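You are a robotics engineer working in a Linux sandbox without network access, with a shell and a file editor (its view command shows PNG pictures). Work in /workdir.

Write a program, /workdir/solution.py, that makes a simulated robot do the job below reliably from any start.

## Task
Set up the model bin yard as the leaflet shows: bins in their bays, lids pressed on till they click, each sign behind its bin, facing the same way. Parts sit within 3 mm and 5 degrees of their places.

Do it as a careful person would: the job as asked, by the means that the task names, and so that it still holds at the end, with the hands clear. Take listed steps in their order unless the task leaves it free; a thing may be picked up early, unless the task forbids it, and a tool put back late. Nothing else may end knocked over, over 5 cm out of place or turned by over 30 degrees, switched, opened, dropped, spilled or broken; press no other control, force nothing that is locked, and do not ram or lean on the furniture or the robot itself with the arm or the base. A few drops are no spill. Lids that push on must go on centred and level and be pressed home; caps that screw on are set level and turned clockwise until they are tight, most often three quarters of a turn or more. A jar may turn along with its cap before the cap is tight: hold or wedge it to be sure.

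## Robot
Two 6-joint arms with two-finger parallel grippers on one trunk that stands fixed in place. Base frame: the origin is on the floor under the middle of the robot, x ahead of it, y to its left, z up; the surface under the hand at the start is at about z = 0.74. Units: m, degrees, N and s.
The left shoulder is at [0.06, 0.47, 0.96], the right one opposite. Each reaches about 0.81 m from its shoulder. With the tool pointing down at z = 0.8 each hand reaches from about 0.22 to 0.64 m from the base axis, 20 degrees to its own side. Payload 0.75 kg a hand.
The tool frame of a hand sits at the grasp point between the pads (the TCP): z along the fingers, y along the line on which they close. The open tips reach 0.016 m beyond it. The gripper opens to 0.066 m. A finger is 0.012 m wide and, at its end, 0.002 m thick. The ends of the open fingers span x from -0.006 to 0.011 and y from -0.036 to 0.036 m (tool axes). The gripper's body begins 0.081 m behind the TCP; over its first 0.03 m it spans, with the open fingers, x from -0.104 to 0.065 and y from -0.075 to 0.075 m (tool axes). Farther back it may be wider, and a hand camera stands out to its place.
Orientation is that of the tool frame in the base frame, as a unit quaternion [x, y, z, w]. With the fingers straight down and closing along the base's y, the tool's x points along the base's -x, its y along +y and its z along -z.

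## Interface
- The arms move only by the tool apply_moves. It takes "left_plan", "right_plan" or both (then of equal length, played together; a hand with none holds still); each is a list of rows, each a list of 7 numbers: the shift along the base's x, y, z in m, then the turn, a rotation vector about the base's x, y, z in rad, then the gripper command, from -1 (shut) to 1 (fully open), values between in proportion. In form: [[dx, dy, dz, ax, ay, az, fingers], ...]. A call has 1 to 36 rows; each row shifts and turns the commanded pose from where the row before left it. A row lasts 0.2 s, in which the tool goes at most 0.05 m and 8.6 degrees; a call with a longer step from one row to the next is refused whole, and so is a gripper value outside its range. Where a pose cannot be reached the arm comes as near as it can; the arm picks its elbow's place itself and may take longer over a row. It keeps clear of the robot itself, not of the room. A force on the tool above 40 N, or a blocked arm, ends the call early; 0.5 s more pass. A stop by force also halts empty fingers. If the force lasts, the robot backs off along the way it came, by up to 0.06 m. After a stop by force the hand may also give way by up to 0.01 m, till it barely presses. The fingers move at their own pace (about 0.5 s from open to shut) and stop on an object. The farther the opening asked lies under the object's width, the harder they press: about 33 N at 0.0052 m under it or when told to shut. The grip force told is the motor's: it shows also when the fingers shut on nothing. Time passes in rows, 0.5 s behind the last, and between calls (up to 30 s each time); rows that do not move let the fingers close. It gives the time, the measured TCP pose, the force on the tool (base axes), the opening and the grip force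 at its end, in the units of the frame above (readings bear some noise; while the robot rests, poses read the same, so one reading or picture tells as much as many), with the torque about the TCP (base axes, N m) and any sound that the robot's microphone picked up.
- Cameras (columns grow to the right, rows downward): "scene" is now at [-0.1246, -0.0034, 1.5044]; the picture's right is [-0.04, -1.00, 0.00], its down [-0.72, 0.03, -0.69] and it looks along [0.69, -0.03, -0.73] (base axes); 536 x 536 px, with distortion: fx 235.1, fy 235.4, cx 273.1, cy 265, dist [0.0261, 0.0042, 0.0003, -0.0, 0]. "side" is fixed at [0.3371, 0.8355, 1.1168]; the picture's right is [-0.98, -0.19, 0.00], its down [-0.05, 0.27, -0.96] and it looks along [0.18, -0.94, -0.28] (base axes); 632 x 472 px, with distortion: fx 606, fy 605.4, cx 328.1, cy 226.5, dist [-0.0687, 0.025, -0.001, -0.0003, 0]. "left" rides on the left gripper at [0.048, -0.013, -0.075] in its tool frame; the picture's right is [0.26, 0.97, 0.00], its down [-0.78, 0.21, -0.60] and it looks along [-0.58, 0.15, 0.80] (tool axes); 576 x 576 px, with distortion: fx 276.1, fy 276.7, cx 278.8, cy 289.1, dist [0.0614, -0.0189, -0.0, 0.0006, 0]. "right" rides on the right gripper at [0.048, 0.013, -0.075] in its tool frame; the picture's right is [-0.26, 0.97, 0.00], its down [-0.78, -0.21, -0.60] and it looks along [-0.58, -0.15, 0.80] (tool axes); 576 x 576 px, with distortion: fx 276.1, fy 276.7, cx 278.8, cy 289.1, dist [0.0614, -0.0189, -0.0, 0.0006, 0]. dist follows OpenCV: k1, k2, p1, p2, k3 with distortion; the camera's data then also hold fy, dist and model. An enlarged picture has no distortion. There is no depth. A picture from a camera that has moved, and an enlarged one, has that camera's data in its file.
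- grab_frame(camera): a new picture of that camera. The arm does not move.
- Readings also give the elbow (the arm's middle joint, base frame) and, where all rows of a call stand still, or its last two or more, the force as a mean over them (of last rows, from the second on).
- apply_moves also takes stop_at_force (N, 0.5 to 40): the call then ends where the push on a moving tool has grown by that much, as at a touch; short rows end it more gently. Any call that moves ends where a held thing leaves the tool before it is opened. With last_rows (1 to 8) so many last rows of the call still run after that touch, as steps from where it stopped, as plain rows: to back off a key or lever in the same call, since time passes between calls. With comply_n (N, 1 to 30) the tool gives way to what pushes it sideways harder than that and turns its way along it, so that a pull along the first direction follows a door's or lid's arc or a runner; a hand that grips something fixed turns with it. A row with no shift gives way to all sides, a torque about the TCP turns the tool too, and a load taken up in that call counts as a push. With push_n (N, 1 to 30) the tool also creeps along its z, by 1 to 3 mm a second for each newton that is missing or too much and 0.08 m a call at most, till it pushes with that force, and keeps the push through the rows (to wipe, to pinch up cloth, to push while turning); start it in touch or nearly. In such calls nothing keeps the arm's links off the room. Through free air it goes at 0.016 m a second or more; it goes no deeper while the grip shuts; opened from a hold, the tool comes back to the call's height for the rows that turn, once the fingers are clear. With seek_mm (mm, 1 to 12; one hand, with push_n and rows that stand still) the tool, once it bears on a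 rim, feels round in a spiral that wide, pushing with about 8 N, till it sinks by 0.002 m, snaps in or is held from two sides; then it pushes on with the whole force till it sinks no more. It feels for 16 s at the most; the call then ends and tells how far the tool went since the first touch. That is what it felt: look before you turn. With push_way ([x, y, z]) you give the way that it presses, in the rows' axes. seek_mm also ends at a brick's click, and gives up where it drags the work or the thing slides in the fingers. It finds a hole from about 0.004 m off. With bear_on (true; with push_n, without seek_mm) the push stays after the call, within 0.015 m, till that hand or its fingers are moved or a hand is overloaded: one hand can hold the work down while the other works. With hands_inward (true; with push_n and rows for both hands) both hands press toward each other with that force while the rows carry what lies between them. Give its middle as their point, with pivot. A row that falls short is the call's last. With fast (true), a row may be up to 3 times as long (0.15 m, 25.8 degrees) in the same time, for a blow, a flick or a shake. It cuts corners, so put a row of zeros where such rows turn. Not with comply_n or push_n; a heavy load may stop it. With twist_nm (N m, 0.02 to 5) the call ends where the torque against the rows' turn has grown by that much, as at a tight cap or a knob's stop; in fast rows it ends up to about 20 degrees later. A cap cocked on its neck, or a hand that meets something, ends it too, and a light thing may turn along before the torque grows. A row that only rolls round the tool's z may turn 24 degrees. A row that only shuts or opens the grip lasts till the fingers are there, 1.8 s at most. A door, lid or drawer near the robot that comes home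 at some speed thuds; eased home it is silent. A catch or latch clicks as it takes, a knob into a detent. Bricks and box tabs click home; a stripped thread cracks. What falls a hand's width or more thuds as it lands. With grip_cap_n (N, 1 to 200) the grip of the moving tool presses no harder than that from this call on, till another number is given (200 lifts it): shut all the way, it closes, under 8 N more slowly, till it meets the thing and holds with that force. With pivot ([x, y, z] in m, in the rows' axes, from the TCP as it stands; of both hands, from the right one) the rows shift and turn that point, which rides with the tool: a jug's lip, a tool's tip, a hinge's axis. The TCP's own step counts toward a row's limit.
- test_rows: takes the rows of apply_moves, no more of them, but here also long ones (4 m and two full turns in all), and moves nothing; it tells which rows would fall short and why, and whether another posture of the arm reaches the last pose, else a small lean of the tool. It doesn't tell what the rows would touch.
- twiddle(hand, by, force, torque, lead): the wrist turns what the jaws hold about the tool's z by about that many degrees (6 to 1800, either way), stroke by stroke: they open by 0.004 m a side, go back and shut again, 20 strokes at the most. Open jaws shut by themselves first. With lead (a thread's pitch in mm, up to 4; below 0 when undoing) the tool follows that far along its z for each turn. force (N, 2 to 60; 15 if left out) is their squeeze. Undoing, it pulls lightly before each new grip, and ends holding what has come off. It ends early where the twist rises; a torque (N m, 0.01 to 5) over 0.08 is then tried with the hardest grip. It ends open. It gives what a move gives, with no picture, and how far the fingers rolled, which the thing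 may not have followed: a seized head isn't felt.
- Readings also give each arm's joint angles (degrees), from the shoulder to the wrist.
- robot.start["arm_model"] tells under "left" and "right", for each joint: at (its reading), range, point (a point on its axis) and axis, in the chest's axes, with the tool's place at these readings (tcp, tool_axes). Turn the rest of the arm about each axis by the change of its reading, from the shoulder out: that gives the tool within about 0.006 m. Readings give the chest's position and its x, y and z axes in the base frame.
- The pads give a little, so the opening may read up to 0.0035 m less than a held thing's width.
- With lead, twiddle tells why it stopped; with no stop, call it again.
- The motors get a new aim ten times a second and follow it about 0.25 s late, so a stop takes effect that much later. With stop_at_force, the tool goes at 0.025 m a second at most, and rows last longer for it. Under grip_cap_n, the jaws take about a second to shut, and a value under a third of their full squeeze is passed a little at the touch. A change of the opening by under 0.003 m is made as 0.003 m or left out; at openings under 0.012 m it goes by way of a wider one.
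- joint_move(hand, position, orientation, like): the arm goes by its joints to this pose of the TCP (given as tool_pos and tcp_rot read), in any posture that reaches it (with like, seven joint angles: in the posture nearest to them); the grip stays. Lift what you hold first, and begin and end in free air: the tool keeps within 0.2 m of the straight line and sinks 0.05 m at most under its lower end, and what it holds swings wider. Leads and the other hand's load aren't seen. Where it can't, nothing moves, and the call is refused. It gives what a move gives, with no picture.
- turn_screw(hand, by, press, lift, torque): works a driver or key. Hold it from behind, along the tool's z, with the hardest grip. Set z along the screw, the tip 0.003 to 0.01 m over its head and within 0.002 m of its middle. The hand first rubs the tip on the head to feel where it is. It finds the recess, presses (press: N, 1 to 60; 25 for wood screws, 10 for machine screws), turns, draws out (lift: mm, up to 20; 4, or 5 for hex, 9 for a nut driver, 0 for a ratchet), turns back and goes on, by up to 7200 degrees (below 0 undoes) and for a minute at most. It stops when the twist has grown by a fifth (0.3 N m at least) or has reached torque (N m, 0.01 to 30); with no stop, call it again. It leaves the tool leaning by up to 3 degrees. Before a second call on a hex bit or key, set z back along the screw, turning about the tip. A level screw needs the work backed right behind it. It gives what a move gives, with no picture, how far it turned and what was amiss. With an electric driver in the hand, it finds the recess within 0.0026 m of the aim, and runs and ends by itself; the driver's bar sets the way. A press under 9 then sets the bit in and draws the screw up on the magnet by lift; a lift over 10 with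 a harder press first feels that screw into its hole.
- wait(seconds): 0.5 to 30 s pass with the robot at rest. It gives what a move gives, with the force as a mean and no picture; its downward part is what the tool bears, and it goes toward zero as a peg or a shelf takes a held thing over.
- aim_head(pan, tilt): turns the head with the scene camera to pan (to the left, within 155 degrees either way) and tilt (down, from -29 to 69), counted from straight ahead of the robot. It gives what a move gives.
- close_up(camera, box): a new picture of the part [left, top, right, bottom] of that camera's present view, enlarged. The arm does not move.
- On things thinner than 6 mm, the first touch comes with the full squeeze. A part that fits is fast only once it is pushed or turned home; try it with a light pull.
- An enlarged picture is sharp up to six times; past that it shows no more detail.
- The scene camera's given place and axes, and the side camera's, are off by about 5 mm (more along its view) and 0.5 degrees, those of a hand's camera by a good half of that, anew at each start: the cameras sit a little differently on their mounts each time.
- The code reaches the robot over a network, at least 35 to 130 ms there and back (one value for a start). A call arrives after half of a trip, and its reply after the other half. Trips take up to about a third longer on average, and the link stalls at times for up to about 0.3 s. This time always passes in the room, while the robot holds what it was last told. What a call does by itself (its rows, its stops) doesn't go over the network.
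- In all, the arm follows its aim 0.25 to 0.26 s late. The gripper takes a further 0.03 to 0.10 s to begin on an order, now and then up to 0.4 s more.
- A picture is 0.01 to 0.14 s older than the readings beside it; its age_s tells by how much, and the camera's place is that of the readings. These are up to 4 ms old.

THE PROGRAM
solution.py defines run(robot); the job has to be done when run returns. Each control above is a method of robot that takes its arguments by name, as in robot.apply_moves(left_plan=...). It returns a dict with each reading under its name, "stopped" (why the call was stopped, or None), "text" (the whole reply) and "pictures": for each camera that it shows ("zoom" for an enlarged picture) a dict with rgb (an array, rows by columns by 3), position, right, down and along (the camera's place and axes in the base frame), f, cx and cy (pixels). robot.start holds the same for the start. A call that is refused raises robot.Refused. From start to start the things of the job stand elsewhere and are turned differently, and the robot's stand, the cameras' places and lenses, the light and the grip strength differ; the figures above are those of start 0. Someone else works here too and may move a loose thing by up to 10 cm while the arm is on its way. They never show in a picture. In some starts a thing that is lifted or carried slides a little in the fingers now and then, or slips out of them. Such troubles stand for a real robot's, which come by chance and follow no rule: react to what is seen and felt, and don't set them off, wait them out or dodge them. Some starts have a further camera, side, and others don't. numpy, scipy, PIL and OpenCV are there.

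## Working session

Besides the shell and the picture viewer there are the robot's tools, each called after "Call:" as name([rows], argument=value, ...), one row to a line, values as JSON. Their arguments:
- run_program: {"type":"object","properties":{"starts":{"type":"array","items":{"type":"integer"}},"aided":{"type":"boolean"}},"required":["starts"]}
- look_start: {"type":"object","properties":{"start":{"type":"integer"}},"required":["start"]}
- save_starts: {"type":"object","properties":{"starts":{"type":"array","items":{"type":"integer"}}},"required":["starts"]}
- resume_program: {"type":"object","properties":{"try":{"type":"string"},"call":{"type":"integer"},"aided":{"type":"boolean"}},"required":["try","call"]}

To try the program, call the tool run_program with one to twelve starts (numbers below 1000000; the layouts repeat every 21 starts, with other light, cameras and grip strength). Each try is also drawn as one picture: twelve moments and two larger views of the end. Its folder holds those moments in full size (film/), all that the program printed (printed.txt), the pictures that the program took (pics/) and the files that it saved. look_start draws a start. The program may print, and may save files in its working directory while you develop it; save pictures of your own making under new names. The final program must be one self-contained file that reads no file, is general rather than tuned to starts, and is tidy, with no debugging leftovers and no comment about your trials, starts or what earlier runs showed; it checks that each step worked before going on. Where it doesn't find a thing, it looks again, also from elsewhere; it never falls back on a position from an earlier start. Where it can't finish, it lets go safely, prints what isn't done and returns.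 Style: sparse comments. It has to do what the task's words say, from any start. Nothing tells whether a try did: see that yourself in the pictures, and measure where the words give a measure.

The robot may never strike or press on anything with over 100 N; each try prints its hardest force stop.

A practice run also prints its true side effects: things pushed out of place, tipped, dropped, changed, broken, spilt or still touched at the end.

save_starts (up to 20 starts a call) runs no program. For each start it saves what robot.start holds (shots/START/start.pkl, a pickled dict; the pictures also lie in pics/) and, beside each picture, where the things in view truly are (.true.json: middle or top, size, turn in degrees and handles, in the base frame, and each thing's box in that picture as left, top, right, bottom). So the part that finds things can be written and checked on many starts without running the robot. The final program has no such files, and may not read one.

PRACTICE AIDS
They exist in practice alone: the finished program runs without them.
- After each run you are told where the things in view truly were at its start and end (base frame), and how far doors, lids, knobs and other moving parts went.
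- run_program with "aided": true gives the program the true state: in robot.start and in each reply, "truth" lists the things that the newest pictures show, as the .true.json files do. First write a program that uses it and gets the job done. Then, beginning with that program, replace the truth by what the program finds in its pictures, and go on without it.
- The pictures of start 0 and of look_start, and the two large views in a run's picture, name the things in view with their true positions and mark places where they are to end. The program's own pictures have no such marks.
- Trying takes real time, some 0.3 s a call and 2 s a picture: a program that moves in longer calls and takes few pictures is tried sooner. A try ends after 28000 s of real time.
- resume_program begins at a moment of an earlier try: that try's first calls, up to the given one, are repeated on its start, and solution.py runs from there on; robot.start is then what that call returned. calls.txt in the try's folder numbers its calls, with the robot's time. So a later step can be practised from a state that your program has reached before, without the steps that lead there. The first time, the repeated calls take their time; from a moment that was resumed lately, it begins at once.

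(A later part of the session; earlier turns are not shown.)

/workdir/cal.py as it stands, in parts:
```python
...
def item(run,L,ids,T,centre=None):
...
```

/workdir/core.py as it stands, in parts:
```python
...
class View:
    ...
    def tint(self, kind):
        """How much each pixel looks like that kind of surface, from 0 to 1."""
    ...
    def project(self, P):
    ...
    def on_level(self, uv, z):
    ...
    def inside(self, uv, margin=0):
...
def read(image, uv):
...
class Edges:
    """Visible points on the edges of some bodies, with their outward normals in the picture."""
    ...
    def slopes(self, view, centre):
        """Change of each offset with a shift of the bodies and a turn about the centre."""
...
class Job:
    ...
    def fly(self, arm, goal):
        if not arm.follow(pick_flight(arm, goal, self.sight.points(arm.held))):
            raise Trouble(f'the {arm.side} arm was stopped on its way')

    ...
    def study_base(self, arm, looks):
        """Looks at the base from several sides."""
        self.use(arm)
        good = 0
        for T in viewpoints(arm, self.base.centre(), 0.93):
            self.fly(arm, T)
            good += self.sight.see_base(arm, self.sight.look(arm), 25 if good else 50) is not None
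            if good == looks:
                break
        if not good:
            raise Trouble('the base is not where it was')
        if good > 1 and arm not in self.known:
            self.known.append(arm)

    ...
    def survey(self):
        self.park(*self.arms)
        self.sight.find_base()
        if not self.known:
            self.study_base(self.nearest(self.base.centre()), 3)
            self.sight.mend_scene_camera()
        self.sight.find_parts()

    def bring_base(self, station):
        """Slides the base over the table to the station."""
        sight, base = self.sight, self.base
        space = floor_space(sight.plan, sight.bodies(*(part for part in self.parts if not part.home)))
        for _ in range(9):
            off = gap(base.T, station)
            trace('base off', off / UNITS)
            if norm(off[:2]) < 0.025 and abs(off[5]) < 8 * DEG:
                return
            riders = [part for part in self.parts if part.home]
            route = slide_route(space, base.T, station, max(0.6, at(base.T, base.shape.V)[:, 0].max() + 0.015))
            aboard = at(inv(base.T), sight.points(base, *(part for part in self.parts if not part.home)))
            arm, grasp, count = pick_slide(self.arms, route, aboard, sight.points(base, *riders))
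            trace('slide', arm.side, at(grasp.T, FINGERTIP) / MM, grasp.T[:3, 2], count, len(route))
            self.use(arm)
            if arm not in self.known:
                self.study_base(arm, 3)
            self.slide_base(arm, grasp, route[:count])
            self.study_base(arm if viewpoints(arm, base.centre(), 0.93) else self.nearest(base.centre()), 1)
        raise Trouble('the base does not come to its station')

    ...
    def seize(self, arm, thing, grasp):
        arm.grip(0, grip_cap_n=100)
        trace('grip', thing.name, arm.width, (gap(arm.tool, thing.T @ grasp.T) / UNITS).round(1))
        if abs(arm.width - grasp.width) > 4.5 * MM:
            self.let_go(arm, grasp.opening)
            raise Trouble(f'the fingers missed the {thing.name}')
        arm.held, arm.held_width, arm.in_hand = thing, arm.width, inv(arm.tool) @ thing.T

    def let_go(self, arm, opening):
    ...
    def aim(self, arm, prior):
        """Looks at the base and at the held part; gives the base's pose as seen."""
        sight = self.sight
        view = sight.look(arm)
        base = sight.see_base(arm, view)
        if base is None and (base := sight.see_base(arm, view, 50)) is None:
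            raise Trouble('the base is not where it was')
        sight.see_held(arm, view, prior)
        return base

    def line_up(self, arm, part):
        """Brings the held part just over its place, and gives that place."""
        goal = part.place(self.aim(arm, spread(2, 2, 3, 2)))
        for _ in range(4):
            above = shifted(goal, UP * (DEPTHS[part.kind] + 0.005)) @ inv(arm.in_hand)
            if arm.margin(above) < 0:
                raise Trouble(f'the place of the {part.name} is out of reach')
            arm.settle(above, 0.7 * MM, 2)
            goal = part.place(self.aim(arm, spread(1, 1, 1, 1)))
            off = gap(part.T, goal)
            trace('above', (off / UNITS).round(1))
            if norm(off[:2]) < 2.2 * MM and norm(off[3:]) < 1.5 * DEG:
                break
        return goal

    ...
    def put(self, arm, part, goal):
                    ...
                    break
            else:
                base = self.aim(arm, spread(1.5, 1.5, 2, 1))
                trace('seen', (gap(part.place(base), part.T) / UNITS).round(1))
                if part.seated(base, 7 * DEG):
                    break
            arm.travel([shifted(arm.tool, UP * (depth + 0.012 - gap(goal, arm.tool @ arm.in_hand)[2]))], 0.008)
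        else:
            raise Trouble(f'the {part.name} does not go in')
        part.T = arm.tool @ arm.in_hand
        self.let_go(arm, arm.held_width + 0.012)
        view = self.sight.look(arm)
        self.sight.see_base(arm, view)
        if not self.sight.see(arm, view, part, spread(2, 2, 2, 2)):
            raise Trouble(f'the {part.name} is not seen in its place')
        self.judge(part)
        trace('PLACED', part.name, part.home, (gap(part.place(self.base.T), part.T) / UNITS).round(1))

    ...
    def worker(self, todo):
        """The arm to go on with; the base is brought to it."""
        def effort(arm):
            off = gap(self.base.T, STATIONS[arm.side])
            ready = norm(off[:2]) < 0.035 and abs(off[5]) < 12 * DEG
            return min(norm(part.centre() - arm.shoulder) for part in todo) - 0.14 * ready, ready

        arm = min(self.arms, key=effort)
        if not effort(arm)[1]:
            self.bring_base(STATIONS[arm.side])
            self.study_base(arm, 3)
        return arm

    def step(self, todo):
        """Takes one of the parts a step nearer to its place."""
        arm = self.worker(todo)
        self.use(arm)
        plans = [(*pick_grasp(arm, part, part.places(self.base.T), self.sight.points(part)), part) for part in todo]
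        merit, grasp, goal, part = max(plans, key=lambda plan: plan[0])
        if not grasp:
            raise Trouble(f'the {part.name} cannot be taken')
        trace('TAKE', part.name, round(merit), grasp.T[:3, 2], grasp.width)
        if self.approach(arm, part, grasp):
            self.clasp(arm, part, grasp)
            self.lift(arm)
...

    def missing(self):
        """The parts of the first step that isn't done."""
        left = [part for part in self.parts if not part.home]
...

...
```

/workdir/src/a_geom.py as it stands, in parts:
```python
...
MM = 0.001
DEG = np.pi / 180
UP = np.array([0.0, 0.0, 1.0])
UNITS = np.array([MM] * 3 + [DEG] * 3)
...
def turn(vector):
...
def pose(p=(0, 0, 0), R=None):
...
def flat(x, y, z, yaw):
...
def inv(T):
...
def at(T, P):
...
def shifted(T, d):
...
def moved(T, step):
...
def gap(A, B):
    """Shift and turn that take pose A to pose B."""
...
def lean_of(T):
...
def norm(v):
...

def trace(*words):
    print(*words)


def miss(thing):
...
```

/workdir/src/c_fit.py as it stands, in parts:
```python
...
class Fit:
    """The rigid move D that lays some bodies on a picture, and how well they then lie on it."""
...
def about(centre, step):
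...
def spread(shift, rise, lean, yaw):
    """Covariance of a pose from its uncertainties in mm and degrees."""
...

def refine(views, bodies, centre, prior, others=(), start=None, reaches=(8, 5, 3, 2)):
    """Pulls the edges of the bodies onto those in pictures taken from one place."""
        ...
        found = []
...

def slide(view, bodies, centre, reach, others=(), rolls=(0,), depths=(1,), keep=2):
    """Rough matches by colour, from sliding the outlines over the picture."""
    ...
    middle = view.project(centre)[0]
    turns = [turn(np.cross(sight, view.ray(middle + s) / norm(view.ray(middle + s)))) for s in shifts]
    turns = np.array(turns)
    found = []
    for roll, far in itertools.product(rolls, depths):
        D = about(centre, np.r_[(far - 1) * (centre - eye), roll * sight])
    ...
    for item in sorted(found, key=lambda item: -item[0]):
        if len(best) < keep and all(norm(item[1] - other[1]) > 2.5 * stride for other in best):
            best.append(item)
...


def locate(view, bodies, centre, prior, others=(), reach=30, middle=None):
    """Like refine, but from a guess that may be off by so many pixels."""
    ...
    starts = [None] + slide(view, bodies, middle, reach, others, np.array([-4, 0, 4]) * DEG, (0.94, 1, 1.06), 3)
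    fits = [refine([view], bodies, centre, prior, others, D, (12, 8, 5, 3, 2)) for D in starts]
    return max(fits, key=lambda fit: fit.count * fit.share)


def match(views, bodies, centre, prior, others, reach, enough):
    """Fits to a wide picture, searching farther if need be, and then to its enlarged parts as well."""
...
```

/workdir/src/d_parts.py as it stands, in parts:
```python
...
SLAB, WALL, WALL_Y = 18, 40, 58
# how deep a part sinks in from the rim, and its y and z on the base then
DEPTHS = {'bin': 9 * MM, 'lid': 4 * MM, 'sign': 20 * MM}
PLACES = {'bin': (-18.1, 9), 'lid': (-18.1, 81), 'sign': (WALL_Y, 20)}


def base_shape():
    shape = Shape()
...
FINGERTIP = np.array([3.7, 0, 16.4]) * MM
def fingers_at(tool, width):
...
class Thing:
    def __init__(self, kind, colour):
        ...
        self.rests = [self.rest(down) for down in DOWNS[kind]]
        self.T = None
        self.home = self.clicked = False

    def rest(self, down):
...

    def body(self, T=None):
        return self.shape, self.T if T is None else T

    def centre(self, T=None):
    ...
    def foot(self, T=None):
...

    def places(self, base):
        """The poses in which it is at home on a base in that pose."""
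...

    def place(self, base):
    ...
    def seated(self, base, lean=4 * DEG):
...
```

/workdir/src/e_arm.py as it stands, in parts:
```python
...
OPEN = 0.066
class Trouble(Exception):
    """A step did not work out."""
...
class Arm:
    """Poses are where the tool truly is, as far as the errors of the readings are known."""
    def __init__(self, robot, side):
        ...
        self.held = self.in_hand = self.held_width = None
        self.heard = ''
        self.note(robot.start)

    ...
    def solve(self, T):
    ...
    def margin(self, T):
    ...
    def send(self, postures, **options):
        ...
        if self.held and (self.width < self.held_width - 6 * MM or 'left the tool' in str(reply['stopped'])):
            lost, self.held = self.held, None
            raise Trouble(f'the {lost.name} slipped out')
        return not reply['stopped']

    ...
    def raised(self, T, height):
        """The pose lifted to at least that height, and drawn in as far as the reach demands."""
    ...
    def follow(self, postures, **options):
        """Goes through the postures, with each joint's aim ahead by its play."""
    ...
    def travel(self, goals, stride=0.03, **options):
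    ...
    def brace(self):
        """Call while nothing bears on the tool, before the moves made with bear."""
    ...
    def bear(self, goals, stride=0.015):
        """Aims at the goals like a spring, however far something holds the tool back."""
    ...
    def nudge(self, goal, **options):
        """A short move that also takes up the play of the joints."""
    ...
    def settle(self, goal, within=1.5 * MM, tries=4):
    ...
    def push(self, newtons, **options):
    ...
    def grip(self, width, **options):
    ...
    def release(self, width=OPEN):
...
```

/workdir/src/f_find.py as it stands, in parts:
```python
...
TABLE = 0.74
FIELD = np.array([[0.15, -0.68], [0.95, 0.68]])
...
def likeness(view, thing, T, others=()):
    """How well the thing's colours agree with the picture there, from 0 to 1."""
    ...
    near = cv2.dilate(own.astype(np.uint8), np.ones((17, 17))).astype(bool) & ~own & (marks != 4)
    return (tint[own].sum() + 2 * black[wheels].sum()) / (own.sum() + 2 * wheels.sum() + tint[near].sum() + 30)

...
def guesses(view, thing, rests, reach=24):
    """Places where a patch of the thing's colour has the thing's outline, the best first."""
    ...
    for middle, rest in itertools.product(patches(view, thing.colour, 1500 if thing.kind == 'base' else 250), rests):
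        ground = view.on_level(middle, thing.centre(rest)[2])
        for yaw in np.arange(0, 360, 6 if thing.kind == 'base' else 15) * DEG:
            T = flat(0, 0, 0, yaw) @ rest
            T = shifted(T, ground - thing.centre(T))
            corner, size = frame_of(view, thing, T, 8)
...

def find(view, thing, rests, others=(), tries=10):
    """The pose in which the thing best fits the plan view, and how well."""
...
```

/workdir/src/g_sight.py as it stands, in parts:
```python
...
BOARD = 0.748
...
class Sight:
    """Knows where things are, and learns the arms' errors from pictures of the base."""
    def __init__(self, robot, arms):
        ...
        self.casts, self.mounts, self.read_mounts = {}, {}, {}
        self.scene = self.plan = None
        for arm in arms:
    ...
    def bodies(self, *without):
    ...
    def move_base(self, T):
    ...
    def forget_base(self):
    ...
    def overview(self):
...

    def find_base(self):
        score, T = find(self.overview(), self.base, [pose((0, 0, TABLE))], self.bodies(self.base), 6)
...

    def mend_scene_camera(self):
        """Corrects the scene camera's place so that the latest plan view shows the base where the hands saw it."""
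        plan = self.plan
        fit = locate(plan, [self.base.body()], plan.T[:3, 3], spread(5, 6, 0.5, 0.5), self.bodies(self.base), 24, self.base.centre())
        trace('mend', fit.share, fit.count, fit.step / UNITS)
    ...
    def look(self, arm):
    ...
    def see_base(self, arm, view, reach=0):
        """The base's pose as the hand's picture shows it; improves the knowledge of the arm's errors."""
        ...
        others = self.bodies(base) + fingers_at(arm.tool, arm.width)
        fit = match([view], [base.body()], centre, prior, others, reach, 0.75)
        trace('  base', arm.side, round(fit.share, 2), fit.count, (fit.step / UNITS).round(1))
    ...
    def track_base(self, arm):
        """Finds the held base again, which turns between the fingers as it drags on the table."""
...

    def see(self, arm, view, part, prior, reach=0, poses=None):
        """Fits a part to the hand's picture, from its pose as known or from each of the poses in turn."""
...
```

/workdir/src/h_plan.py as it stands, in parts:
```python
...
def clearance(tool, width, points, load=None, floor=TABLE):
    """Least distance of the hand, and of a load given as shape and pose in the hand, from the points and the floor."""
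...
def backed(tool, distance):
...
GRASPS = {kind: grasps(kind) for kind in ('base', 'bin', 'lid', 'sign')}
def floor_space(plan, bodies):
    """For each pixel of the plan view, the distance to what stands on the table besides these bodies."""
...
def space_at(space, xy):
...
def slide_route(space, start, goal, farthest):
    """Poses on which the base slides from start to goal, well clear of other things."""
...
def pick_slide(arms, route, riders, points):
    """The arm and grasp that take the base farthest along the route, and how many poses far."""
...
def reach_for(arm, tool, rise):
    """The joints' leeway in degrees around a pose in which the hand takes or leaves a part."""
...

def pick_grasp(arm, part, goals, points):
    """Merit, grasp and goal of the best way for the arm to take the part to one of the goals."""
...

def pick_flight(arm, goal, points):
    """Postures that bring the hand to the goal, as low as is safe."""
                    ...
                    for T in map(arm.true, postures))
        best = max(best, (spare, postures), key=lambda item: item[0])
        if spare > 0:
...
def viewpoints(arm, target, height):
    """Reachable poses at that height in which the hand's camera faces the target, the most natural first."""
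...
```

```bash
cd /workdir && cp -r src /tmp/src_018 && python3 - <<'E'
import re
def sub(path,old,new,count=1):
    s=open(path).read(); assert old in s,(path,old[:60]); open(path,'w').write(s.replace(old,new) if count==0 else s.replace(old,new,count))
p='src/c_fit.py'
s=open(p).read()
a=s.index('def refine('); b=s.index('def slide(')
s=s[:a]+'''def refine(view, bodies, centre, prior, others=(), start=None, reaches=(8, 5, 3, 2)):
    """Pulls the edges of the bodies onto those in the picture."""
    D = np.eye(4) if start is None else start
    stiffness = np.linalg.inv(prior)
    fit = Fit(D, centre)
    for reach in reaches:
        here = at(D, centre)
        edges = Edges(view, [(shape, D @ T) for shape, T in bodies], others)
        if edges.count < 8:
            return Fit(D, centre)
        offset, trust = edges.match(view, reach)
        _, which, many = np.unique(np.c_[edges.body, edges.a, edges.b], axis=0, return_inverse=True, return_counts=True)
        # points on one edge err together
        trust = trust / (0.25 + 0.04 * many[which.ravel()])
        J, step = edges.slopes(view, here), np.zeros(6)
        for width in np.geomspace(reach, max(0.7, reach / 4), 6):
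            w = trust / (1 + ((offset - J @ step) / width) ** 2) ** 2
            information = J.T @ (J * w[:, None])
            step = np.linalg.solve(information + stiffness, J.T @ (w * offset) - stiffness @ fit.step)
        D = about(here, step) @ D
        hit = (np.abs(offset - J @ step) < np.maximum(1.2, 0.5 * MM * view.f[0] / edges.depth)) & (trust > 0)
        fit = Fit(D, centre, float(hit.mean()), int(hit.sum()), information)
    return fit


'''+s[b:]
a=s.index('def locate(')
s=s[:a]+'''def locate(view, bodies, centre, prior, others, reach, enough):
    """Like refine, but from a guess that may be off by so many pixels."""
    fits = [refine(view, bodies, centre, prior, others)]
    if reach > 20 or not fits[0].good(enough):
        middle = np.mean([at(T, shape.V).mean(0) for shape, T in bodies], 0)
        if not view.inside(view.project(middle)[0], 60):
            middle = centre
        starts = [None] + slide(view, bodies, middle, max(reach, 16), others)
        fits += [refine(view, bodies, centre, prior, others, D, (12, 8, 5, 3, 2)) for D in starts]
    return max(fits, key=lambda fit: fit.count * fit.share)
'''
s=s.replace("def slide(view, bodies, centre, reach, others=(), rolls=(0,), depths=(1,), keep=2):","def slide(view, bodies, centre, reach, others):")
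s=s.replace("itertools.product(rolls, depths)","itertools.product((-4 * DEG, 0, 4 * DEG), (0.94, 1, 1.06))").replace("len(best) < keep and","len(best) < 3 and")
s=s.replace('''    turns = [turn(np.cross(sight, view.ray(middle + s) / norm(view.ray(middle + s)))) for s in shifts]
    turns = np.array(turns)
''','''    turns = np.array([turn(np.cross(sight, ray / norm(ray))) for ray in view.ray(middle + shifts)])
''')
open(p,'w').write(s)

p='src/d_parts.py'
sub(p,'''        self.T = None
        self.home = self.clicked = False
''','''        self.T = self.last_seen = self.taken_from = None
        self.home = self.clicked = False
        self.failed_holds = []
''')
sub(p,'''    def places(self, base):''','''    def twins(self, T):
        """The pose and those that are easily mistaken for it."""
        turns = {'base': [0], 'bin': [0, 90, 180, 270], 'lid': [0, 90], 'sign': [0, 180]}[self.kind]
        return [T @ flat(0, 0, 0, angle * DEG) for angle in turns]

    def places(self, base):''')

p='src/f_find.py'
sub(p,'''    return (tint[own].sum() + 2 * black[wheels].sum()) / (own.sum() + 2 * wheels.sum() + tint[near].sum() + 30)''',
'''    # deep shade tells little about the colour
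    lit = 1 - 0.75 * black * (1 - tint)
    return (tint[own].sum() + 2 * black[wheels].sum()) / (lit[own].sum() + 2 * wheels.sum() + tint[near].sum() + 30)''')
sub(p,'''        ground = view.on_level(middle, thing.centre(rest)[2])
''','''        ground = view.on_level(middle, thing.centre(rest)[2])
        if (ground[:2] < FIELD[0]).any() or (ground[:2] > FIELD[1]).any():
            continue
''')
s=open(p).read(); a=s.index('def find(')
s=s[:a]+'''def find(view, thing, starts, others):
    """How well the thing fits the picture near the best of these poses, and its pose there."""
    def tried(T):
        fit = refine(view, [thing.body(T)], thing.centre(T), spread(10, 1, 0.3, 10), others)
        return np.sqrt(fit.share * likeness(view, thing, fit.D @ T, others)) * min(1, fit.count / 15), fit.D @ T

    if not starts:
        return 0, None
    return top(map(tried, thing.twins(top(map(tried, starts))[1])))
'''
open(p,'w').write(s)
sub('src/a_geom.py','''def trace(''','''def top(options):
    """The option with the highest first entry."""
    return max(options, key=lambda option: option[0])


def trace(''')

p='src/g_sight.py'
s=open(p).read()
s=s.replace('refine([view],','refine(view,').replace('match([view],','locate(view,')
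a=s.index('    def find_base('); b=s.index('    def mend_scene_camera(')
s=s[:a]+'''    def find_base(self, view, hands=()):
        base = self.base
        others = self.bodies(base) + list(hands)
        best = find(view, base, [] if base.T is None else [base.T], others)
        if best[0] < 0.8:
            best = top([best, find(view, base, guesses(view, base, [pose((0, 0, TABLE))])[:6], others)])
        trace('find base', round(best[0], 2))
        if best[0] > 0.5:
            self.move_base(best[1])
            self.forget_base()
        return best[0] > 0.5

    def find_part(self, view, part, hands=()):
        """Searches the view for the part: in its place, standing about, or fallen over."""
        others = self.bodies(part) + list(hands)
        best = find(view, part, part.places(self.base.T)[:1], others)
        for rests in (part.rests[:1], part.rests[1:]):
            if best[0] < 0.75:
                best = top([best, find(view, part, guesses(view, part, [shifted(T, UP * BOARD) for T in rests])[:10], others)])
        part.T = best[1] if best[0] > 0.5 else None
        trace('survey', part.name, round(best[0], 2), miss(part))
        return best[0]

    def find_parts(self):
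        """Checks the parts against the latest plan view, and searches for those that have moved."""
        held = [arm.held for arm in self.arms]
        for part in self.parts:
            if part.T is not None and part not in held:
                like = likeness(self.plan, part, part.T, self.bodies(part))
                trace('check', part.name, round(like, 2))
                if like < (0.35 if part.home else 0.7):
                    part.lose()
        scores = {part: self.find_part(self.plan, part) for part in self.parts if part.T is None}
        # what was partly hidden shows better once the things before it are known
        for part in scores:
            if scores[part] < 0.7:
                self.find_part(self.plan, part)

'''+s[b:]
s=s.replace("self.bodies(self.base), 24, self.base.centre())","self.bodies(self.base), 24, 0)")
s=s.replace('''fit = locate(plan, [self.base.body()], plan.T[:3, 3], spread(5, 6, 0.5, 0.5), self.bodies(self.base), 24, 0)''',
'''fit = locate(plan, [self.base.body()], plan.T[:3, 3], spread(5, 6, 0.5, 0.5), self.bodies(self.base), 24, 1)''')
a=s.index('    def see(self')
s=s[:a]+'''    def need_base(self, arm, view):
        for reach in (0, 50):
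            if (seen := self.see_base(arm, view, reach)) is not None:
                return seen
        raise Trouble('the base is not where it was')

    def see(self, arm, view, part, prior, reach=0, poses=None):
        """Fits a part to the hand's picture, from its pose as known or from each of the poses in turn."""
        others = self.bodies(part) + fingers_at(arm.tool, arm.width)
        best = (0, None)
        for T in poses or [part.T]:
            fit = locate(view, [part.body(T)], part.centre(T), prior, others, reach, 0.6)
            like = likeness(view, part, fit.D @ T, others)
            trace('  ', part.name, round(fit.share, 2), fit.count, round(like, 2), (fit.step / UNITS).round(1))
            if fit.good(0.42, 25) and like > 0.55 and fit.share * like > 0.3:
                best = top([best, (fit.share * like, fit.D @ T)])
            if best[0] > 0.66:
                break
        if best[0]:
            part.T = best[1]
            trace('    ->', miss(part))
            if arm.held is part:
                arm.in_hand = inv(arm.tool) @ part.T
        return best[0]

    def see_loose(self, arm, view, part, reach):
        """Fits a part that lies about, which may be turned, tilted or farther off than thought."""
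        before = part.T
        quality = self.see(arm, view, part, spread(6, 3, 0.7, 4), reach, part.twins(before))
        if quality < 0.5:
            first = part.T
            if self.see(arm, view, part, spread(12, 8, 8, 10), 70, part.twins(before)) > 1.1 * quality:
                return True
            part.T = first
        return quality > 0

    def see_neighbours(self, arm, view, part):
        for other in self.parts:
            if other is not part and other.T is not None and not other.home and norm(other.centre() - part.centre()) < 0.15:
                before = other.T
                if view.inside(view.project(other.centre())[0], 30) and self.see(arm, view, other, spread(6, 2, 0.5, 3), 40) < 0.5:
                    other.T = before

    def see_held(self, arm, view, prior):
        """Fits the held part, which may have swung between the fingertips."""
        part, tool = arm.held, arm.tool
        poses = [about(at(tool, FINGERTIP), np.r_[0, 0, 0, tool[:3, 1] * angle * DEG]) @ part.T for angle in (0, -10, 10, -22, 22)]
        quality = self.see(arm, view, part, prior)
        if quality < 0.42 and not self.see(arm, view, part, spread(5, 5, 6, 4), 30, [part.T, *poses]) and not quality:
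            raise Trouble(f'the {part.name} is not seen in the hand')
'''
open(p,'w').write(s)
sub('src/d_parts.py','''    def body(self, T=None):''','''    def lose(self):
        self.last_seen, self.T, self.home = self.centre(), None, False

    def body(self, T=None):''')

p='src/h_plan.py'
s=open(p).read()
a=s.index('def pick_grasp('); b=s.index('def pick_flight(')
s=s[:a]+'''def pick_grasp(arm, part, start, goals, points):
    """Merit, grasp and goal of the best way for the arm to take the part from the start to one of the goals."""
    options = []
    for grasp in GRASPS[part.kind]:
        here = reach_for(arm, start @ grasp.T, 0.03)
        if here > 1.5:
            cost = grasp.cost + sum(8 * np.exp(-norm(gap(T, grasp.T)[3:]) / (20 * DEG)) for T in part.failed_holds)
            for goal in goals:
                there = reach_for(arm, goal @ inv(grasp.in_hand), 0.045)
                if there > 3:
                    options.append((min(here, 6) + min(there, 12) / 2 - cost - norm(gap(start, goal)[3:]), grasp, goal))
    best, rooms = (-np.inf, None, None), {}
    for merit, grasp, goal in sorted(options, key=lambda option: -option[0]):
        if merit + 12 < best[0]:
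            break
        if grasp not in rooms:
            tool, floor = start @ grasp.T, min(part.foot(start), BOARD)
            rooms[grasp] = min(clearance(T, grasp.opening, points, floor=floor)
                               for T in (tool, backed(tool, 0.025), backed(tool, 0.05), shifted(tool, UP * 0.03)))
        if rooms[grasp] > 0.5 * MM:
            room = min(rooms[grasp], clearance(goal @ inv(grasp.in_hand), grasp.width + 0.01, points)) / MM
            merit += min(room, 12) - 4 * max(0, 4 - room)
            if room > 0.5 and merit > best[0]:
                best = merit, grasp, goal
    return best


def free_spots(arm, space, points):
    """Up to three places on the bare table, well apart and within the arm's reach."""
    grid = np.array(list(itertools.product(np.arange(0.28, 0.62, 0.02), np.arange(-0.5, 0.51, 0.02))))
    room = np.minimum(space_at(space, grid), [np.linalg.norm(points[:, :2] - xy, axis=1).min() for xy in grid])
    merit = np.minimum(room, 0.1) - 0.15 * np.abs(np.linalg.norm(grid - arm.shoulder[:2], axis=1) - 0.43)
    spots = []
    for k in np.argsort(-merit):
        if len(spots) < 3 and room[k] > 0.06 and all(norm(grid[k] - xy) > 0.12 for xy in spots):
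            spots.append(grid[k])
    return spots


def pick_stopover(arm, helpers, part, places, spots, points):
    """Arm, grasp and a pose on the table from which the part is better taken to its place."""
    rests = part.rests[1:] if part.kind == 'sign' else part.rests
    poses = [flat(*xy, TABLE, yaw * DEG) @ rest for xy in spots for rest in rests for yaw in range(0, 360, 45)]
    onward = [(pick_grasp(arm, part, T, places, points)[0], T) for T in poses]
    choices = [[T for merit, T in onward if merit > least] for least in (10, 0, -np.inf)]
    choices += [[T for T in poses if lean_of(T) < lean_of(part.T) - 30 * DEG], poses]
    for goals, helper in itertools.product(choices, helpers):
        _, grasp, goal = pick_grasp(helper, part, part.T, goals, points)
        if grasp:
            return helper, grasp, goal
    raise Trouble(f'the {part.name} cannot be taken')


'''+s[b:]
s=s.replace("best = max(best, (spare, postures), key=lambda item: item[0])","best = top([best, (spare, postures)])")
open(p,'w').write(s)
E
cat > src/i_job.py <<'E'


# ---------------------------------------------------------------- the job

# where the base has to stand for an arm to work on it
STATIONS = {'left': flat(0.325, 0.15, TABLE, -90 * DEG), 'right': flat(0.325, -0.15, TABLE, -90 * DEG)}


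class Job:
    def __init__(self, robot):
        self.robot = robot
        self.arms = [Arm(robot, side) for side in STATIONS]
        self.sight = Sight(robot, self.arms)
        self.base, self.parts = self.sight.base, self.sight.parts
        self.known = []

    def fly(self, arm, goal):
        if not arm.follow(pick_flight(arm, goal, self.sight.points(arm.held))):
            raise Trouble(f'the {arm.side} arm was stopped on its way')

    def park(self, *arms):
        for arm in arms:
            rest = shifted(arm.rest, -0.13 * UP) if arm.held else arm.rest
            if norm(gap(arm.tool, rest)[:3]) > 0.03:
                self.fly(arm, rest)

    def use(self, arm):
        self.park(*(other for other in self.arms if other is not arm))

    def by_distance(self, point):
        return sorted(self.arms, key=lambda arm: norm(arm.shoulder - point))

    def lookouts(self, arm, target, height=0.93):
        return viewpoints(arm, target, height + (0.1 if arm.held else 0))

    # looking about

    def study_base(self, looks, arm=None):
        """Looks at the base from several sides."""
        if arm is None or not self.lookouts(arm, self.base.centre()):
            arm = self.by_distance(self.base.centre())[0]
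        self.use(arm)
        good = 0
        for T in self.lookouts(arm, self.base.centre()):
            self.fly(arm, T)
            good += self.sight.see_base(arm, self.sight.look(arm), 25 if good else 50) is not None
            if good == looks:
                break
        if not good:
            raise Trouble('the base is not where it was')
        if good > 1 and arm not in self.known:
            self.known.append(arm)

    def search(self, thing):
        """Looks over the table with the hands' cameras, first where the thing was last."""
        targets = [np.array([x, y, TABLE]) for y in (0.45, 0.15, -0.15, -0.45) for x in (0.35, 0.6)]
        if thing.last_seen is not None:
            targets = sorted([thing.last_seen, *targets], key=lambda target: norm(target - thing.last_seen))
        for target in targets:
            arm = self.by_distance(target)[0]
            self.use(arm)
            for T in self.lookouts(arm, target, 0.98)[:2]:
                self.fly(arm, T)
                view, hands = self.sight.look(arm), fingers_at(arm.tool, arm.width)
                if self.sight.find_base(view, hands) if thing is self.base else self.sight.find_part(view, thing, hands) > 0.5:
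                    return
        raise Trouble(f'the {thing.name} is not to be seen')

    def survey(self):
        self.park(*self.arms)
        if not self.sight.find_base(self.sight.overview()):
            self.search(self.base)
        self.study_base(1 if self.known else 3)
        self.sight.mend_scene_camera()
        self.sight.find_parts()

    # gripping

    def seize(self, arm, thing, grasp):
        arm.grip(0, grip_cap_n=100)
        trace('grip', thing.name, arm.width, (gap(arm.tool, thing.T @ grasp.T) / UNITS).round(1))
        if abs(arm.width - grasp.width) > 4.5 * MM:
            self.let_go(arm, grasp.opening)
            raise Trouble(f'the fingers missed the {thing.name}')
        arm.held, arm.held_width, arm.in_hand = thing, arm.width, inv(arm.tool) @ thing.T

    def let_go(self, arm, opening):
        arm.release(opening)
        arm.travel([backed(arm.tool, 0.05)])

    def approach(self, arm, thing, grasp):
        """Brings the open hand close before the thing; False if it lies otherwise than the grasp was planned for."""
        sight, planned = self.sight, thing.T
        if abs(arm.width - grasp.opening) > 2 * MM:
            arm.grip(grasp.opening)
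        self.fly(arm, backed(planned @ grasp.T, 0.05))
        for number in range(5):
            before, view = thing.T, sight.look(arm)
            if thing is self.base:
                sight.need_base(arm, view)
            elif not sight.see_loose(arm, view, thing, 0 if number else 40):
                thing.lose()
                raise Trouble(f'the {thing.name} is not where it was')
            elif not number:
                sight.see_neighbours(arm, view, thing)
            change, close = gap(planned, thing.T), backed(thing.T @ grasp.T, 0.035)
            if norm(change[:3]) > 0.018 or norm(change[3:]) > 10 * DEG or arm.margin(thing.T @ grasp.T) < 0:
                return False
            aside = at(inv(close), arm.tool[:3, 3])[:2]
            if number and norm(gap(before, thing.T)[:3]) < 4 * MM and norm(aside) < 4.5 * MM:
                return True
            arm.settle(close, 4 * MM, 2) if number else arm.travel([close])
        return False

    def clasp(self, arm, thing, grasp):
        arm.travel([thing.T @ grasp.T], 0.012)
        arm.settle(thing.T @ grasp.T, 1.5 * MM, 2)
        self.seize(arm, thing, grasp)

    # moving the base

    def bring_base(self, station):
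        """Slides the base over the table to the station."""
        sight, base = self.sight, self.base
        riders = [part for part in self.parts if part.home]
        loose = [part for part in self.parts if not part.home]
        for _ in range(9):
            off = gap(base.T, station)
            trace('base off', off / UNITS)
            if norm(off[:2]) < 0.025 and abs(off[5]) < 8 * DEG:
                return
            route = slide_route(sight.space, base.T, station, max(0.6, at(base.T, base.shape.V)[:, 0].max() + 0.015))
            arm, grasp, count = pick_slide(self.arms, route, at(inv(base.T), sight.points(base, *loose)), sight.points(base, *riders))
            trace('slide', arm.side, at(grasp.T, FINGERTIP) / MM, grasp.T[:3, 2], count, len(route))
            self.use(arm)
            if arm not in self.known:
                self.study_base(3, arm)
            if self.approach(arm, base, grasp):
                self.clasp(arm, base, grasp)
                self.drag(arm, grasp, route[:count])
                self.study_base(1, arm)
        raise Trouble('the base does not come within reach')

    def drag(self, arm, grasp, route):
        sight, base = self.sight, self.base
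        tip, lift = at(grasp.T, FINGERTIP), grasp.lift
        arm.brace()

        def hold(T, lag, lift):
            # with part of its weight taken off the table, the base follows the hand
            tool = T @ about(tip, np.r_[0, 0, 0, UP * lag]) @ grasp.T
            return shifted(tool, UP * lift * norm((tool[:3, 3] - arm.shoulder)[:2]) ** 2)

        try:
            arm.bear([hold(base.T, 0, lift)], 0.005)
            for stretch in np.array_split(route[1:], (len(route) + 3) // 5) + [route[-1:]]:
                off = gap(base.T @ grasp.T, arm.tool)
                lift -= 4 * max(0, off[2] - 3 * MM)
                goals = [hold(T, off[5], lift) for T in stretch]
                if min(map(arm.margin, goals)) < -DEG or abs(off[5]) > 18 * DEG:
                    break
                free = arm.bear(goals)
                if not sight.track_base(arm) or not free:
                    break
            arm.bear([hold(base.T, gap(base.T @ grasp.T, arm.tool)[5] / 2, 0)], 0.005)
        except Trouble as trouble:
            print(trouble)
            trace('TROUBLE', trouble)
        self.let_go(arm, grasp.opening)
        sight.forget_base()

    # placing a part

    def take(self, arm, part, grasp):
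        self.clasp(arm, part, grasp)
        arm.in_hand[1, 3] -= at(inv(arm.tool), part.centre())[1]
        part.taken_from = arm.tool @ arm.in_hand
        arm.travel([shifted(arm.tool, UP * 0.033)], 0.011)
        self.sight.see_held(arm, self.sight.look(arm), spread(2, 2, 4, 3))

    def aim(self, arm, prior):
        """Looks at the base and at the held part; gives the base's pose as seen."""
        view = self.sight.look(arm)
        base = self.sight.need_base(arm, view)
        self.sight.see_held(arm, view, prior)
        return base

    def line_up(self, arm, part, base):
        """Brings the held part just over its place, and gives that place."""
        goal = part.place(base)
        for _ in range(4):
            above = shifted(goal @ ENTRIES[part.kind], UP * (DEPTHS[part.kind] + 0.007))
            if arm.margin(above @ inv(arm.in_hand)) < 0:
                raise Trouble(f'the place of the {part.name} is out of reach')
            arm.settle(above @ inv(arm.in_hand), 1.5 * MM, 2)
            goal = part.place(self.aim(arm, spread(1, 1, 1, 1)))
            off = gap(goal @ ENTRIES[part.kind], part.T)
            trace('above', (off / UNITS).round(1))
            if norm(off[:2]) < 3.5 * MM and norm(off[3:]) < 1.8 * DEG:
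                break
        return goal

    def lower(self, arm, goal, depth, entry, feel):
        """Lowers the held part into an opening of that depth; False if it stays up on the rim."""
        def off(T):
            return gap(T, arm.tool @ arm.in_hand)

        for height in np.array([5, 3.5, 3, 2.5, 4, 2.5]) * MM:
            if norm(off(entry)[:2]) < 0.7 * MM and off(entry)[2] < depth + 7 * MM:
                break
            arm.nudge(shifted(entry, UP * (depth + height)) @ inv(arm.in_hand))
            trace('hover', (off(entry) / UNITS).round(1))
        rim = depth - min(2.7 * MM, depth / 3)
        for _ in range(2):
            if off(goal)[2] > rim:
                arm.nudge(shifted(arm.tool, UP * (depth - 4.5 * MM - off(goal)[2])))
                trace('enter', (off(entry) / UNITS).round(1), arm.force)
        if off(goal)[2] > rim and feel:
            arm.push(7, seek_mm=5)
            trace('sought', (off(entry) / UNITS).round(1), arm.force)
        if off(goal)[2] > rim:
            return False
        for _ in range(4):
            if off(goal)[2] > 1.5 * MM:
                arm.nudge(shifted(goal, UP * max(0, off(goal)[2] - 9 * MM)) @ inv(arm.in_hand))
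                trace('down', (off(goal) / UNITS).round(1), arm.force)
            if off(goal)[2] < 4 * MM:
                break
        return True

    def press(self, arm, lid):
        for newtons in (18, 24, 30):
            if 'snap' not in arm.heard:
                arm.push(newtons)
                trace('pressed', newtons, arm.heard, (gap(lid.place(self.base.T), arm.tool @ arm.in_hand) / UNITS).round(1), arm.force)
        lid.clicked |= 'snap' in arm.heard

    def put(self, arm, part, goal):
        """Takes the held part to its place, seats it, lets go and looks whether it sits right."""
        depth = DEPTHS[part.kind]
        self.fly(arm, shifted(goal, UP * (depth + 0.022)) @ inv(arm.in_hand))
        for number in range(8):
            goal = self.line_up(arm, part, self.aim(arm, spread(2, 2, 3, 2)))
            arm.heard = ''
            if self.lower(arm, goal, depth, goal @ ENTRIES[part.kind], number in (3, 6)):
                if part.kind == 'lid':
                    self.press(arm, part)
                    if part.clicked:
                        break
                else:
                    base = self.aim(arm, spread(1.5, 1.5, 2, 1))
                    trace('seen', (gap(part.place(base), part.T) / UNITS).round(1))
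                    if part.seated(base, 7 * DEG):
                        break
            arm.travel([shifted(arm.tool, UP * (depth + 0.012 - gap(goal, arm.tool @ arm.in_hand)[2]))], 0.008)
        else:
            raise Trouble(f'the {part.name} does not go in')
        part.T = arm.tool @ arm.in_hand
        self.let_go(arm, arm.held_width + 0.012)
        view = self.sight.look(arm)
        if not self.sight.see(arm, view, part, spread(2, 2, 2, 2)):
            part.lose()
            raise Trouble(f'the {part.name} is not seen in its place')
        self.judge(arm, view, part)
        trace('PLACED', part.name, part.home, (gap(part.place(self.base.T), part.T) / UNITS).round(1))

    def judge(self, arm, view, part):
        """Settles whether the part, as just seen in this view, is done."""
        in_view = inv(arm.tool) @ part.T
        base = self.sight.need_base(arm, view)
        part.T = arm.tool @ in_view
        part.home = part.seated(base) and (part.clicked or part.kind != 'lid')
        if part.home:
            part.T = part.place(self.base.T)

    def leave(self, arm, goal):
        """Sets the held part down on the table, or a sign back into its holder."""
        part = arm.held
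        depth = DEPTHS['sign'] if part.kind == 'sign' and lean_of(goal) < 20 * DEG else 0
        self.fly(arm, shifted(goal, UP * (depth + 0.02)) @ inv(arm.in_hand))
        for number in range(3):
            self.sight.see(arm, self.sight.look(arm), part, spread(2, 2, 3, 2))
            arm.settle(shifted(goal, UP * (depth + 0.007)) @ inv(arm.in_hand))
            if not depth or self.lower(arm, goal, depth, goal, number > 0):
                break
        arm.settle(shifted(goal, -UP * MM) @ inv(arm.in_hand), 1.5 * MM, 2)
        part.T = arm.tool @ arm.in_hand
        self.let_go(arm, min(OPEN, arm.held_width + 0.016))
        trace('LEFT', part.name, miss(part))

    # the order of work

    def worker(self, todo):
        """The arm to go on with; the base is brought to it."""
        def effort(arm):
            off = gap(self.base.T, STATIONS[arm.side])
            ready = norm(off[:2]) < 0.035 and abs(off[5]) < 12 * DEG
            return min(norm(part.centre() - arm.shoulder) for part in todo) - 0.14 * ready, ready

        arm = min(self.arms, key=effort)
        if not effort(arm)[1]:
            self.bring_base(STATIONS[arm.side])
            self.study_base(3, arm)
        return arm

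    def step(self, todo):
        """Takes one of the parts a step nearer to its place."""
        sight, arm = self.sight, self.worker(todo)
        merit, grasp, goal, part = top((*pick_grasp(arm, part, part.T, part.places(self.base.T), sight.points(part)), part) for part in todo)
        direct = grasp is not None
        if not direct:
            part = min(todo, key=lambda each: len(each.failed_holds))
            points = sight.points(part)
            arm, grasp, goal = pick_stopover(arm, self.by_distance(part.centre()), part, part.places(self.base.T),
                                             free_spots(arm, sight.space, points), points)
        trace('TAKE', part.name, direct, merit, grasp.T[:3, 2], grasp.width)
        self.use(arm)
        if arm not in self.known:
            self.study_base(3, arm)
        try:
            if self.approach(arm, part, grasp):
                if norm(gap(part.T, part.place(self.base.T))[:3]) < 0.01:
                    view = sight.look(arm)
                    if sight.see(arm, view, part, spread(2, 2, 2, 2)):
                        self.judge(arm, view, part)
                if not part.home:
                    self.take(arm, part, grasp)
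                    self.put(arm, part, goal) if direct else self.leave(arm, goal)
        except Trouble:
            part.failed_holds.append(grasp.T)
            raise

    def missing(self):
        """The parts of the first step that isn't done."""
        left = [part for part in self.parts if not part.home]
        return [part for part in left if part.kind == left[0].kind]

    def deliver(self, arm):
        """Deals with a part that is still in the hand after a mishap."""
        part = arm.held
        goal = part.place(self.base.T)
        if part in self.missing() and not arm.held_over and reach_for(arm, goal @ inv(arm.in_hand), 0.045) > 2:
            arm.held_over = True
            self.use(arm)
            self.put(arm, part, goal)
        else:
            self.leave(arm, part.taken_from)

    def build(self):
        for arm in self.arms:
            if arm.held:
                self.deliver(arm)
        for _ in range(40):
            todo = self.missing()
            if not todo:
                return
            seen = [part for part in todo if part.T is not None]
            self.step(seen) if seen else self.search(todo[0])

    def withdraw(self):
        """Gets the hands up and away from whatever they were at."""
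        for arm in self.arms:
            if arm.tool[2, 3] < 0.95:
                if arm.held in (None, self.base):
                    arm.release(max(arm.width + 0.012, 0.03))
                arm.travel([arm.raised(arm.tool, arm.tool[2, 3] + 0.04)], 0.012)

    def finish(self):
        self.withdraw()
        for arm in self.arms:
            if arm.held:
                self.leave(arm, arm.held.taken_from)
        self.park(*self.arms)

    def attempt(self, *stages):
        try:
            for stage in stages:
                stage()
        except (Trouble, self.robot.Refused, np.linalg.LinAlgError) as trouble:
            print(trouble)
            trace('TROUBLE', trouble)
            return False
        return True

    def work(self):
        for _ in range(14):
            if self.attempt(self.withdraw, self.survey):
                if not self.missing():
                    break
                self.attempt(self.build)
        any(self.attempt(self.finish) for _ in range(3))
        left = [part.name for part in self.parts if not part.home]
        print('Not done: ' + ', '.join(left) if left else 'The bin yard is set up.')


def run(robot):
    Job(robot).work()
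E
python3 - <<'E'
def sub(path,old,new):
    s=open(path).read(); assert old in s,(path,old[:60]); open(path,'w').write(s.replace(old,new,1))
sub('/workdir/src/d_parts.py',"""'sign': (WALL_Y, 20)}
""","""'sign': (WALL_Y, 20)}
# a bin enters a little too far back: its wheels roll it into the bay
ENTRIES = {'bin': pose((0, 2.5 * MM, 0)), 'lid': np.eye(4), 'sign': np.eye(4)}
""")
sub('/workdir/src/e_arm.py',"""        self.heard = ''
""","""        self.held_over = False
        self.heard = ''
""")
sub('/workdir/src/e_arm.py',"""            lost, self.held = self.held, None
""","""            lost, self.held = self.held, None
            lost.T = self.tool @ self.in_hand if lost.kind != 'base' else lost.T
""")
sub('/workdir/src/i_job.py',"""        arm.held, arm.held_width, arm.in_hand = thing, arm.width, inv(arm.tool) @ thing.T
""","""        arm.held, arm.held_width, arm.in_hand, arm.held_over = thing, arm.width, inv(arm.tool) @ thing.T, False
""")
sub('/workdir/src/i_job.py',"""        self.sight.find_parts()
""","""        self.sight.find_parts()
        self.sight.map_floor()
""")
sub('/workdir/src/g_sight.py',"""    def mend_scene_camera(self):""","""    def map_floor(self):
        self.space = floor_space(self.plan, self.bodies(*(part for part in self.parts if not part.home)))

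    def mend_scene_camera(self):""")
sub('/workdir/src/g_sight.py',"self.scene = self.plan = None","self.scene = self.plan = self.space = None")
E
./py -c "import core" && cat t/plan.py | head -40
```

```text
from dbg import *
import truthlib,time,sys
from t.survey import NAMES
class R: pass
def world(i):
    r=R(); r.start=pickle.load(open(f'/workdir/shots/{i}/start.pkl','rb')); T=truthlib.truth(i)
    arms=[Arm(r,h) for h in('left','right')]
    things=[Thing('base','brown')]+[Thing(k,c) for k in('bin','lid','sign') for c in COLUMNS]
    for th in things:
        tr=T.get(NAMES[th.name])
        if tr is None: continue
        c=(th.shape.V.min(0)+th.shape.V.max(0))/2; Rm=rz(np.radians(tr['yaw']))
        th.T=pose(np.array(tr['centre'])-Rm@c,Rm)
    taken=np.zeros((800,1360),np.uint8); taken[int((.95-.22)*1000):]=1
    for n in('model bin board','lid and sign board'):
        if n not in T: print('no',n); continue
        tr=T[n]; P=at(flat(*tr['centre'],np.radians(tr['yaw'])),ring(tr['size'][0],tr['size'][1],0))
        cv2.fillConvexPoly(taken,((FIELD[1]-P[:,:2])/MM)[:,::-1].astype(np.int32),1)
    return arms,things,cv2.distanceTransform(1-taken,cv2.DIST_L2,5)*MM
def pts(things): return np.vstack([np.zeros((0,3))]+[at(t.T,t.skin) for t in things if t.T is not None])
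def desc(g):
    R=g.T[:3,:3]; h=np.arctan2(-R[0,1],R[1,1]); Q=rz(-h)@R
    return f'h{np.degrees(h):.0f} t{np.degrees(np.arcsin(Q[0,2])):.0f} l{np.degrees(np.arcsin(Q[2,1])):.0f}'
SL={'bin':(-18.1,10),'lid':(-18.1,82),'sign':(58,20)}
if __name__=='__main__':
  for i in map(int,sys.argv[1:]):
    arms,things,space=world(i); base=things[0]; out=[]; t0=time.time()
    for arm,kinds,y in((arms[0],['bin'],.15),(arms[1],['lid','sign'],-.15)):
        goal=flat(.325,y,TABLE,-np.pi/2)
        route=slide_route(space,base.T,goal,max(at(base.T,base.shape.V)[:,0].max()+.015,.6))
        home=[t for t in things[1:] if t.home]; riders=at(inv(base.T),pts(home))
        mn=min(space_at(space,at(T,base.skin)[:,:2]).min() for T in route)
        out.append(f'[{len(route)} {mn*1e3:.0f}mm')
        while len(route)>1:
            try: a,g,n=pick_slide(arms,route,riders,pts([t for t in things[1:] if not t.home]))
            except Trouble as e: out.append('STUCK'); break
            out.append(f'{a.side[0]} {(at(g.T,FINGERTIP)[:2]*1e3).round()} {desc(g)} n{n};'); route=route[n-1:]
        D=goal@inv(base.T)
        for t in home+[base]: t.T=D@t.T
        out.append(']')
```

```bash
cd /workdir && awk '/^\[(2[0-9][0-9]|3[01][0-9]) /' runs/018_start11/trace.txt | grep -E 'down|above|sought|pressed' | cut -c1-130;  awk '/^\[(2[0-9][0-9]|3[01][0-9]) /' runs/018_start12/trace.txt | grep -E 'down|sought' | cut -c1-130; grep -A1 -E '^\[[0-9]+ [0-9]+s\] slide' runs/018*/trace.txt | head -0; grep -B3 'grip base' runs/018*/trace.txt | grep -E ' base (left|right)' | cut -c1-120
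```

```text
[214 276s] above [-1.1 -1.6 -8.6 -0.2  0.3  0.3]
[215 277s] down 1 [ 0.9  0.2  2.3  0.2 -0.3 -0.5] [1.2 2.9 6.1]
[216 278s] down 0 [ 1.1 -0.3  2.2  0.4  0.2 -0. ] [-4.2 -7.4  6.5]
[217 280s] pressed 16 snap [ 1.5  1.   1.   0.6  0.  -0. ] [-0.8 -2.8 19.2]
[236 300s] above [-2.1 -0.3 -8.1 -0.1  0.1  0.5]
[237 301s] down 1 [ 0.7 -0.2  1.8  0.1  0.1 -0.1] [0.9 0.8 4.6]
[238 301s] down 0 [ 0.8 -0.3  1.6 -0.1 -0.1  0.2] [-0.5 -1.4  6.9]
[239 303s] pressed 16 snap [ 1.6 -0.1  0.5  0.  -0.4  0.3] [-3.3 -3.3 18.7]
[255 317s] above [ 0.2 -3.4 -9.6 -0.6  0.4  0.2]
[258 318s] above [ 0.2 -2.4 -9.6 -0.3 -0.  -0. ]
[261 320s] above [-0.5 -0.  -7.9  0.1  0.2 -0.7]
[262 321s] down 1 [ 0.7 -1.2  5.   0.  -0.   0.2] [-0.7 -2.3 10.6]
[263 322s] down 0 [ 2.  -0.3  5.1  0.4 -0.2 -0. ] [ 0.5 -3.3 17.8]
[264 339s] sought [ 1.5 -0.8  5.4  0.1 -0.4 -2.7] [-0.1 -4.2  6.7]
[285 366s] above [-1.9 -0.4 -7.6  0.3 -0.2  0.1]
[286 367s] down 1 [ 0.4  0.1  1.7  0.  -0.1 -0.1] [-1.   0.2  8.7]
[287 368s] down 0 [ 0.7  0.   1.6  0.  -0.2 -0.1] [-2.8 -0.5 14.4]
[288 369s] pressed 16  [ 1.   0.4  1.7  0.2 -0.4  0.1] [-3.5 -1.9 16.9]
[289 371s] pressed 22 snap [ 2.5  0.   0.8  0.4 -0.8 -0. ] [-7.  -5.1 26.9]
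[310 398s] above [-0.1  2.1 -4.9  0.3 -0.4  0.3]
[311 399s] down 1 [1.  0.  2.  0.  0.  0.1] [0.1 0.8 7.2]
[312 399s] down 0 [ 1.3  0.5  1.9  0.1 -0.2  0.3] [ 0.3  0.6 10.1]
[313 401s] pressed 16 snap [ 0.9  1.3  0.4  0.4 -0.5  0.5] [-3.7 -4.  17.8]
[243 346s] down 1 [ 0.   1.4  1.2  0.1  0.1 -0. ] [-0.8  0.4  7.6]
[244 347s] down 0 [ 0.3  1.5  1.   0.2 -0.  -0. ] [ 1.3  3.1 10.1]
[264 370s] down 1 [ 2.8  0.4  3.9  0.1 -0.5 -0.4] [3.  5.  0.6]
[265 371s] down 0 [ 2.1  0.9  2.3  0.6 -0.3  0. ] [5.6 7.  8.6]
[286 401s] down 1 [ 1.9  0.3  2.4 -0.1 -0.   0.2] [1.6 0.  7.6]
[287 402s] down 0 [ 1.7  0.6  2.  -0.  -0.3 -0. ] [ 1.   1.  12.1]
[310 435s] down 1 [ 0.5  0.2  1.6  0.1 -0.2  0.2] [0.2 1.7 6. ]
[311 436s] down 0 [ 0.8  0.4  1.5  0.1 -0.3  0.2] [0.1 0.7 7.7]
runs/018_start11/trace.txt-[15 40s]   base left 0.97 339 [ 3.1  2.2  1.2  0.  -0.   0.1]
runs/018_start11/trace.txt-[167 218s]   base right 0.94 384 [-0.  -1.2 -0.9 -0.1 -0.3 -0.4]
runs/018_start12/trace.txt-[15 40s]   base right 0.98 516 [ 0.7  0.1  0.2  0.  -0.   0. ]
runs/018_start12/trace.txt-[47 89s]   base left 0.99 521 [-0.2  0.4  0.4 -0.1 -0.  -0. ]
runs/018_start12/trace.txt-[194 284s]   base right 0.99 354 [0.6 0.8 0.2 0.1 0.1 0.1]
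runs/018_start7/trace.txt-[15 48s]   base right 0.96 318 [ 0.2 -0.5  0.5 -0.1  0.1 -0. ]
runs/018_start7/trace.txt-[53 99s]   base left 0.99 516 [ 0.   0.1 -0.4  0.  -0.2 -0. ]
```

```bash
cd /workdir && sed -i "s/'lid': 4 \* MM, 'sign'/'lid': 5 * MM, 'sign'/" src/d_parts.py && sed -i 's|depth - min(2.7 \* MM, depth / 3)|depth - min(2.7 * MM, depth / 4)|' src/i_job.py && cat > t/result.py <<'E'
import sys,glob,re
for d in sorted(sum((glob.glob(f'/workdir/runs/{r}*') for r in sys.argv[1:]),[])):
    tr=open(d+'/trace.txt').read()
    tries=[(m.group(1),m.group(2).count('enter') and len(re.findall(r'(?:^(?!.*enter).*\n)(?=.*enter)',m.group(2),re.M))) for m in re.finditer(r'grip (\w+ (?:bin|lid|sign))(.*?)(?:PLACED|TROUBLE|LEFT)',tr,re.S)]
    print(d.split('/')[-1],'placed',len(re.findall(r'PLACED.*True',tr)),'tries',''.join(str(n) for _,n in tries),'sought',tr.count('sought'),'pressed',' '.join(a+b[:1] for a,b in re.findall(r'pressed (\d+) (\w*)',tr)),'slides',tr.count('grip base'),re.findall(r'.*(?:TROUBLE|CRASH|cpu|LEFT|PLACED.*False).*',tr))
E
./py -c "import core"
```

```text
(no output)
```

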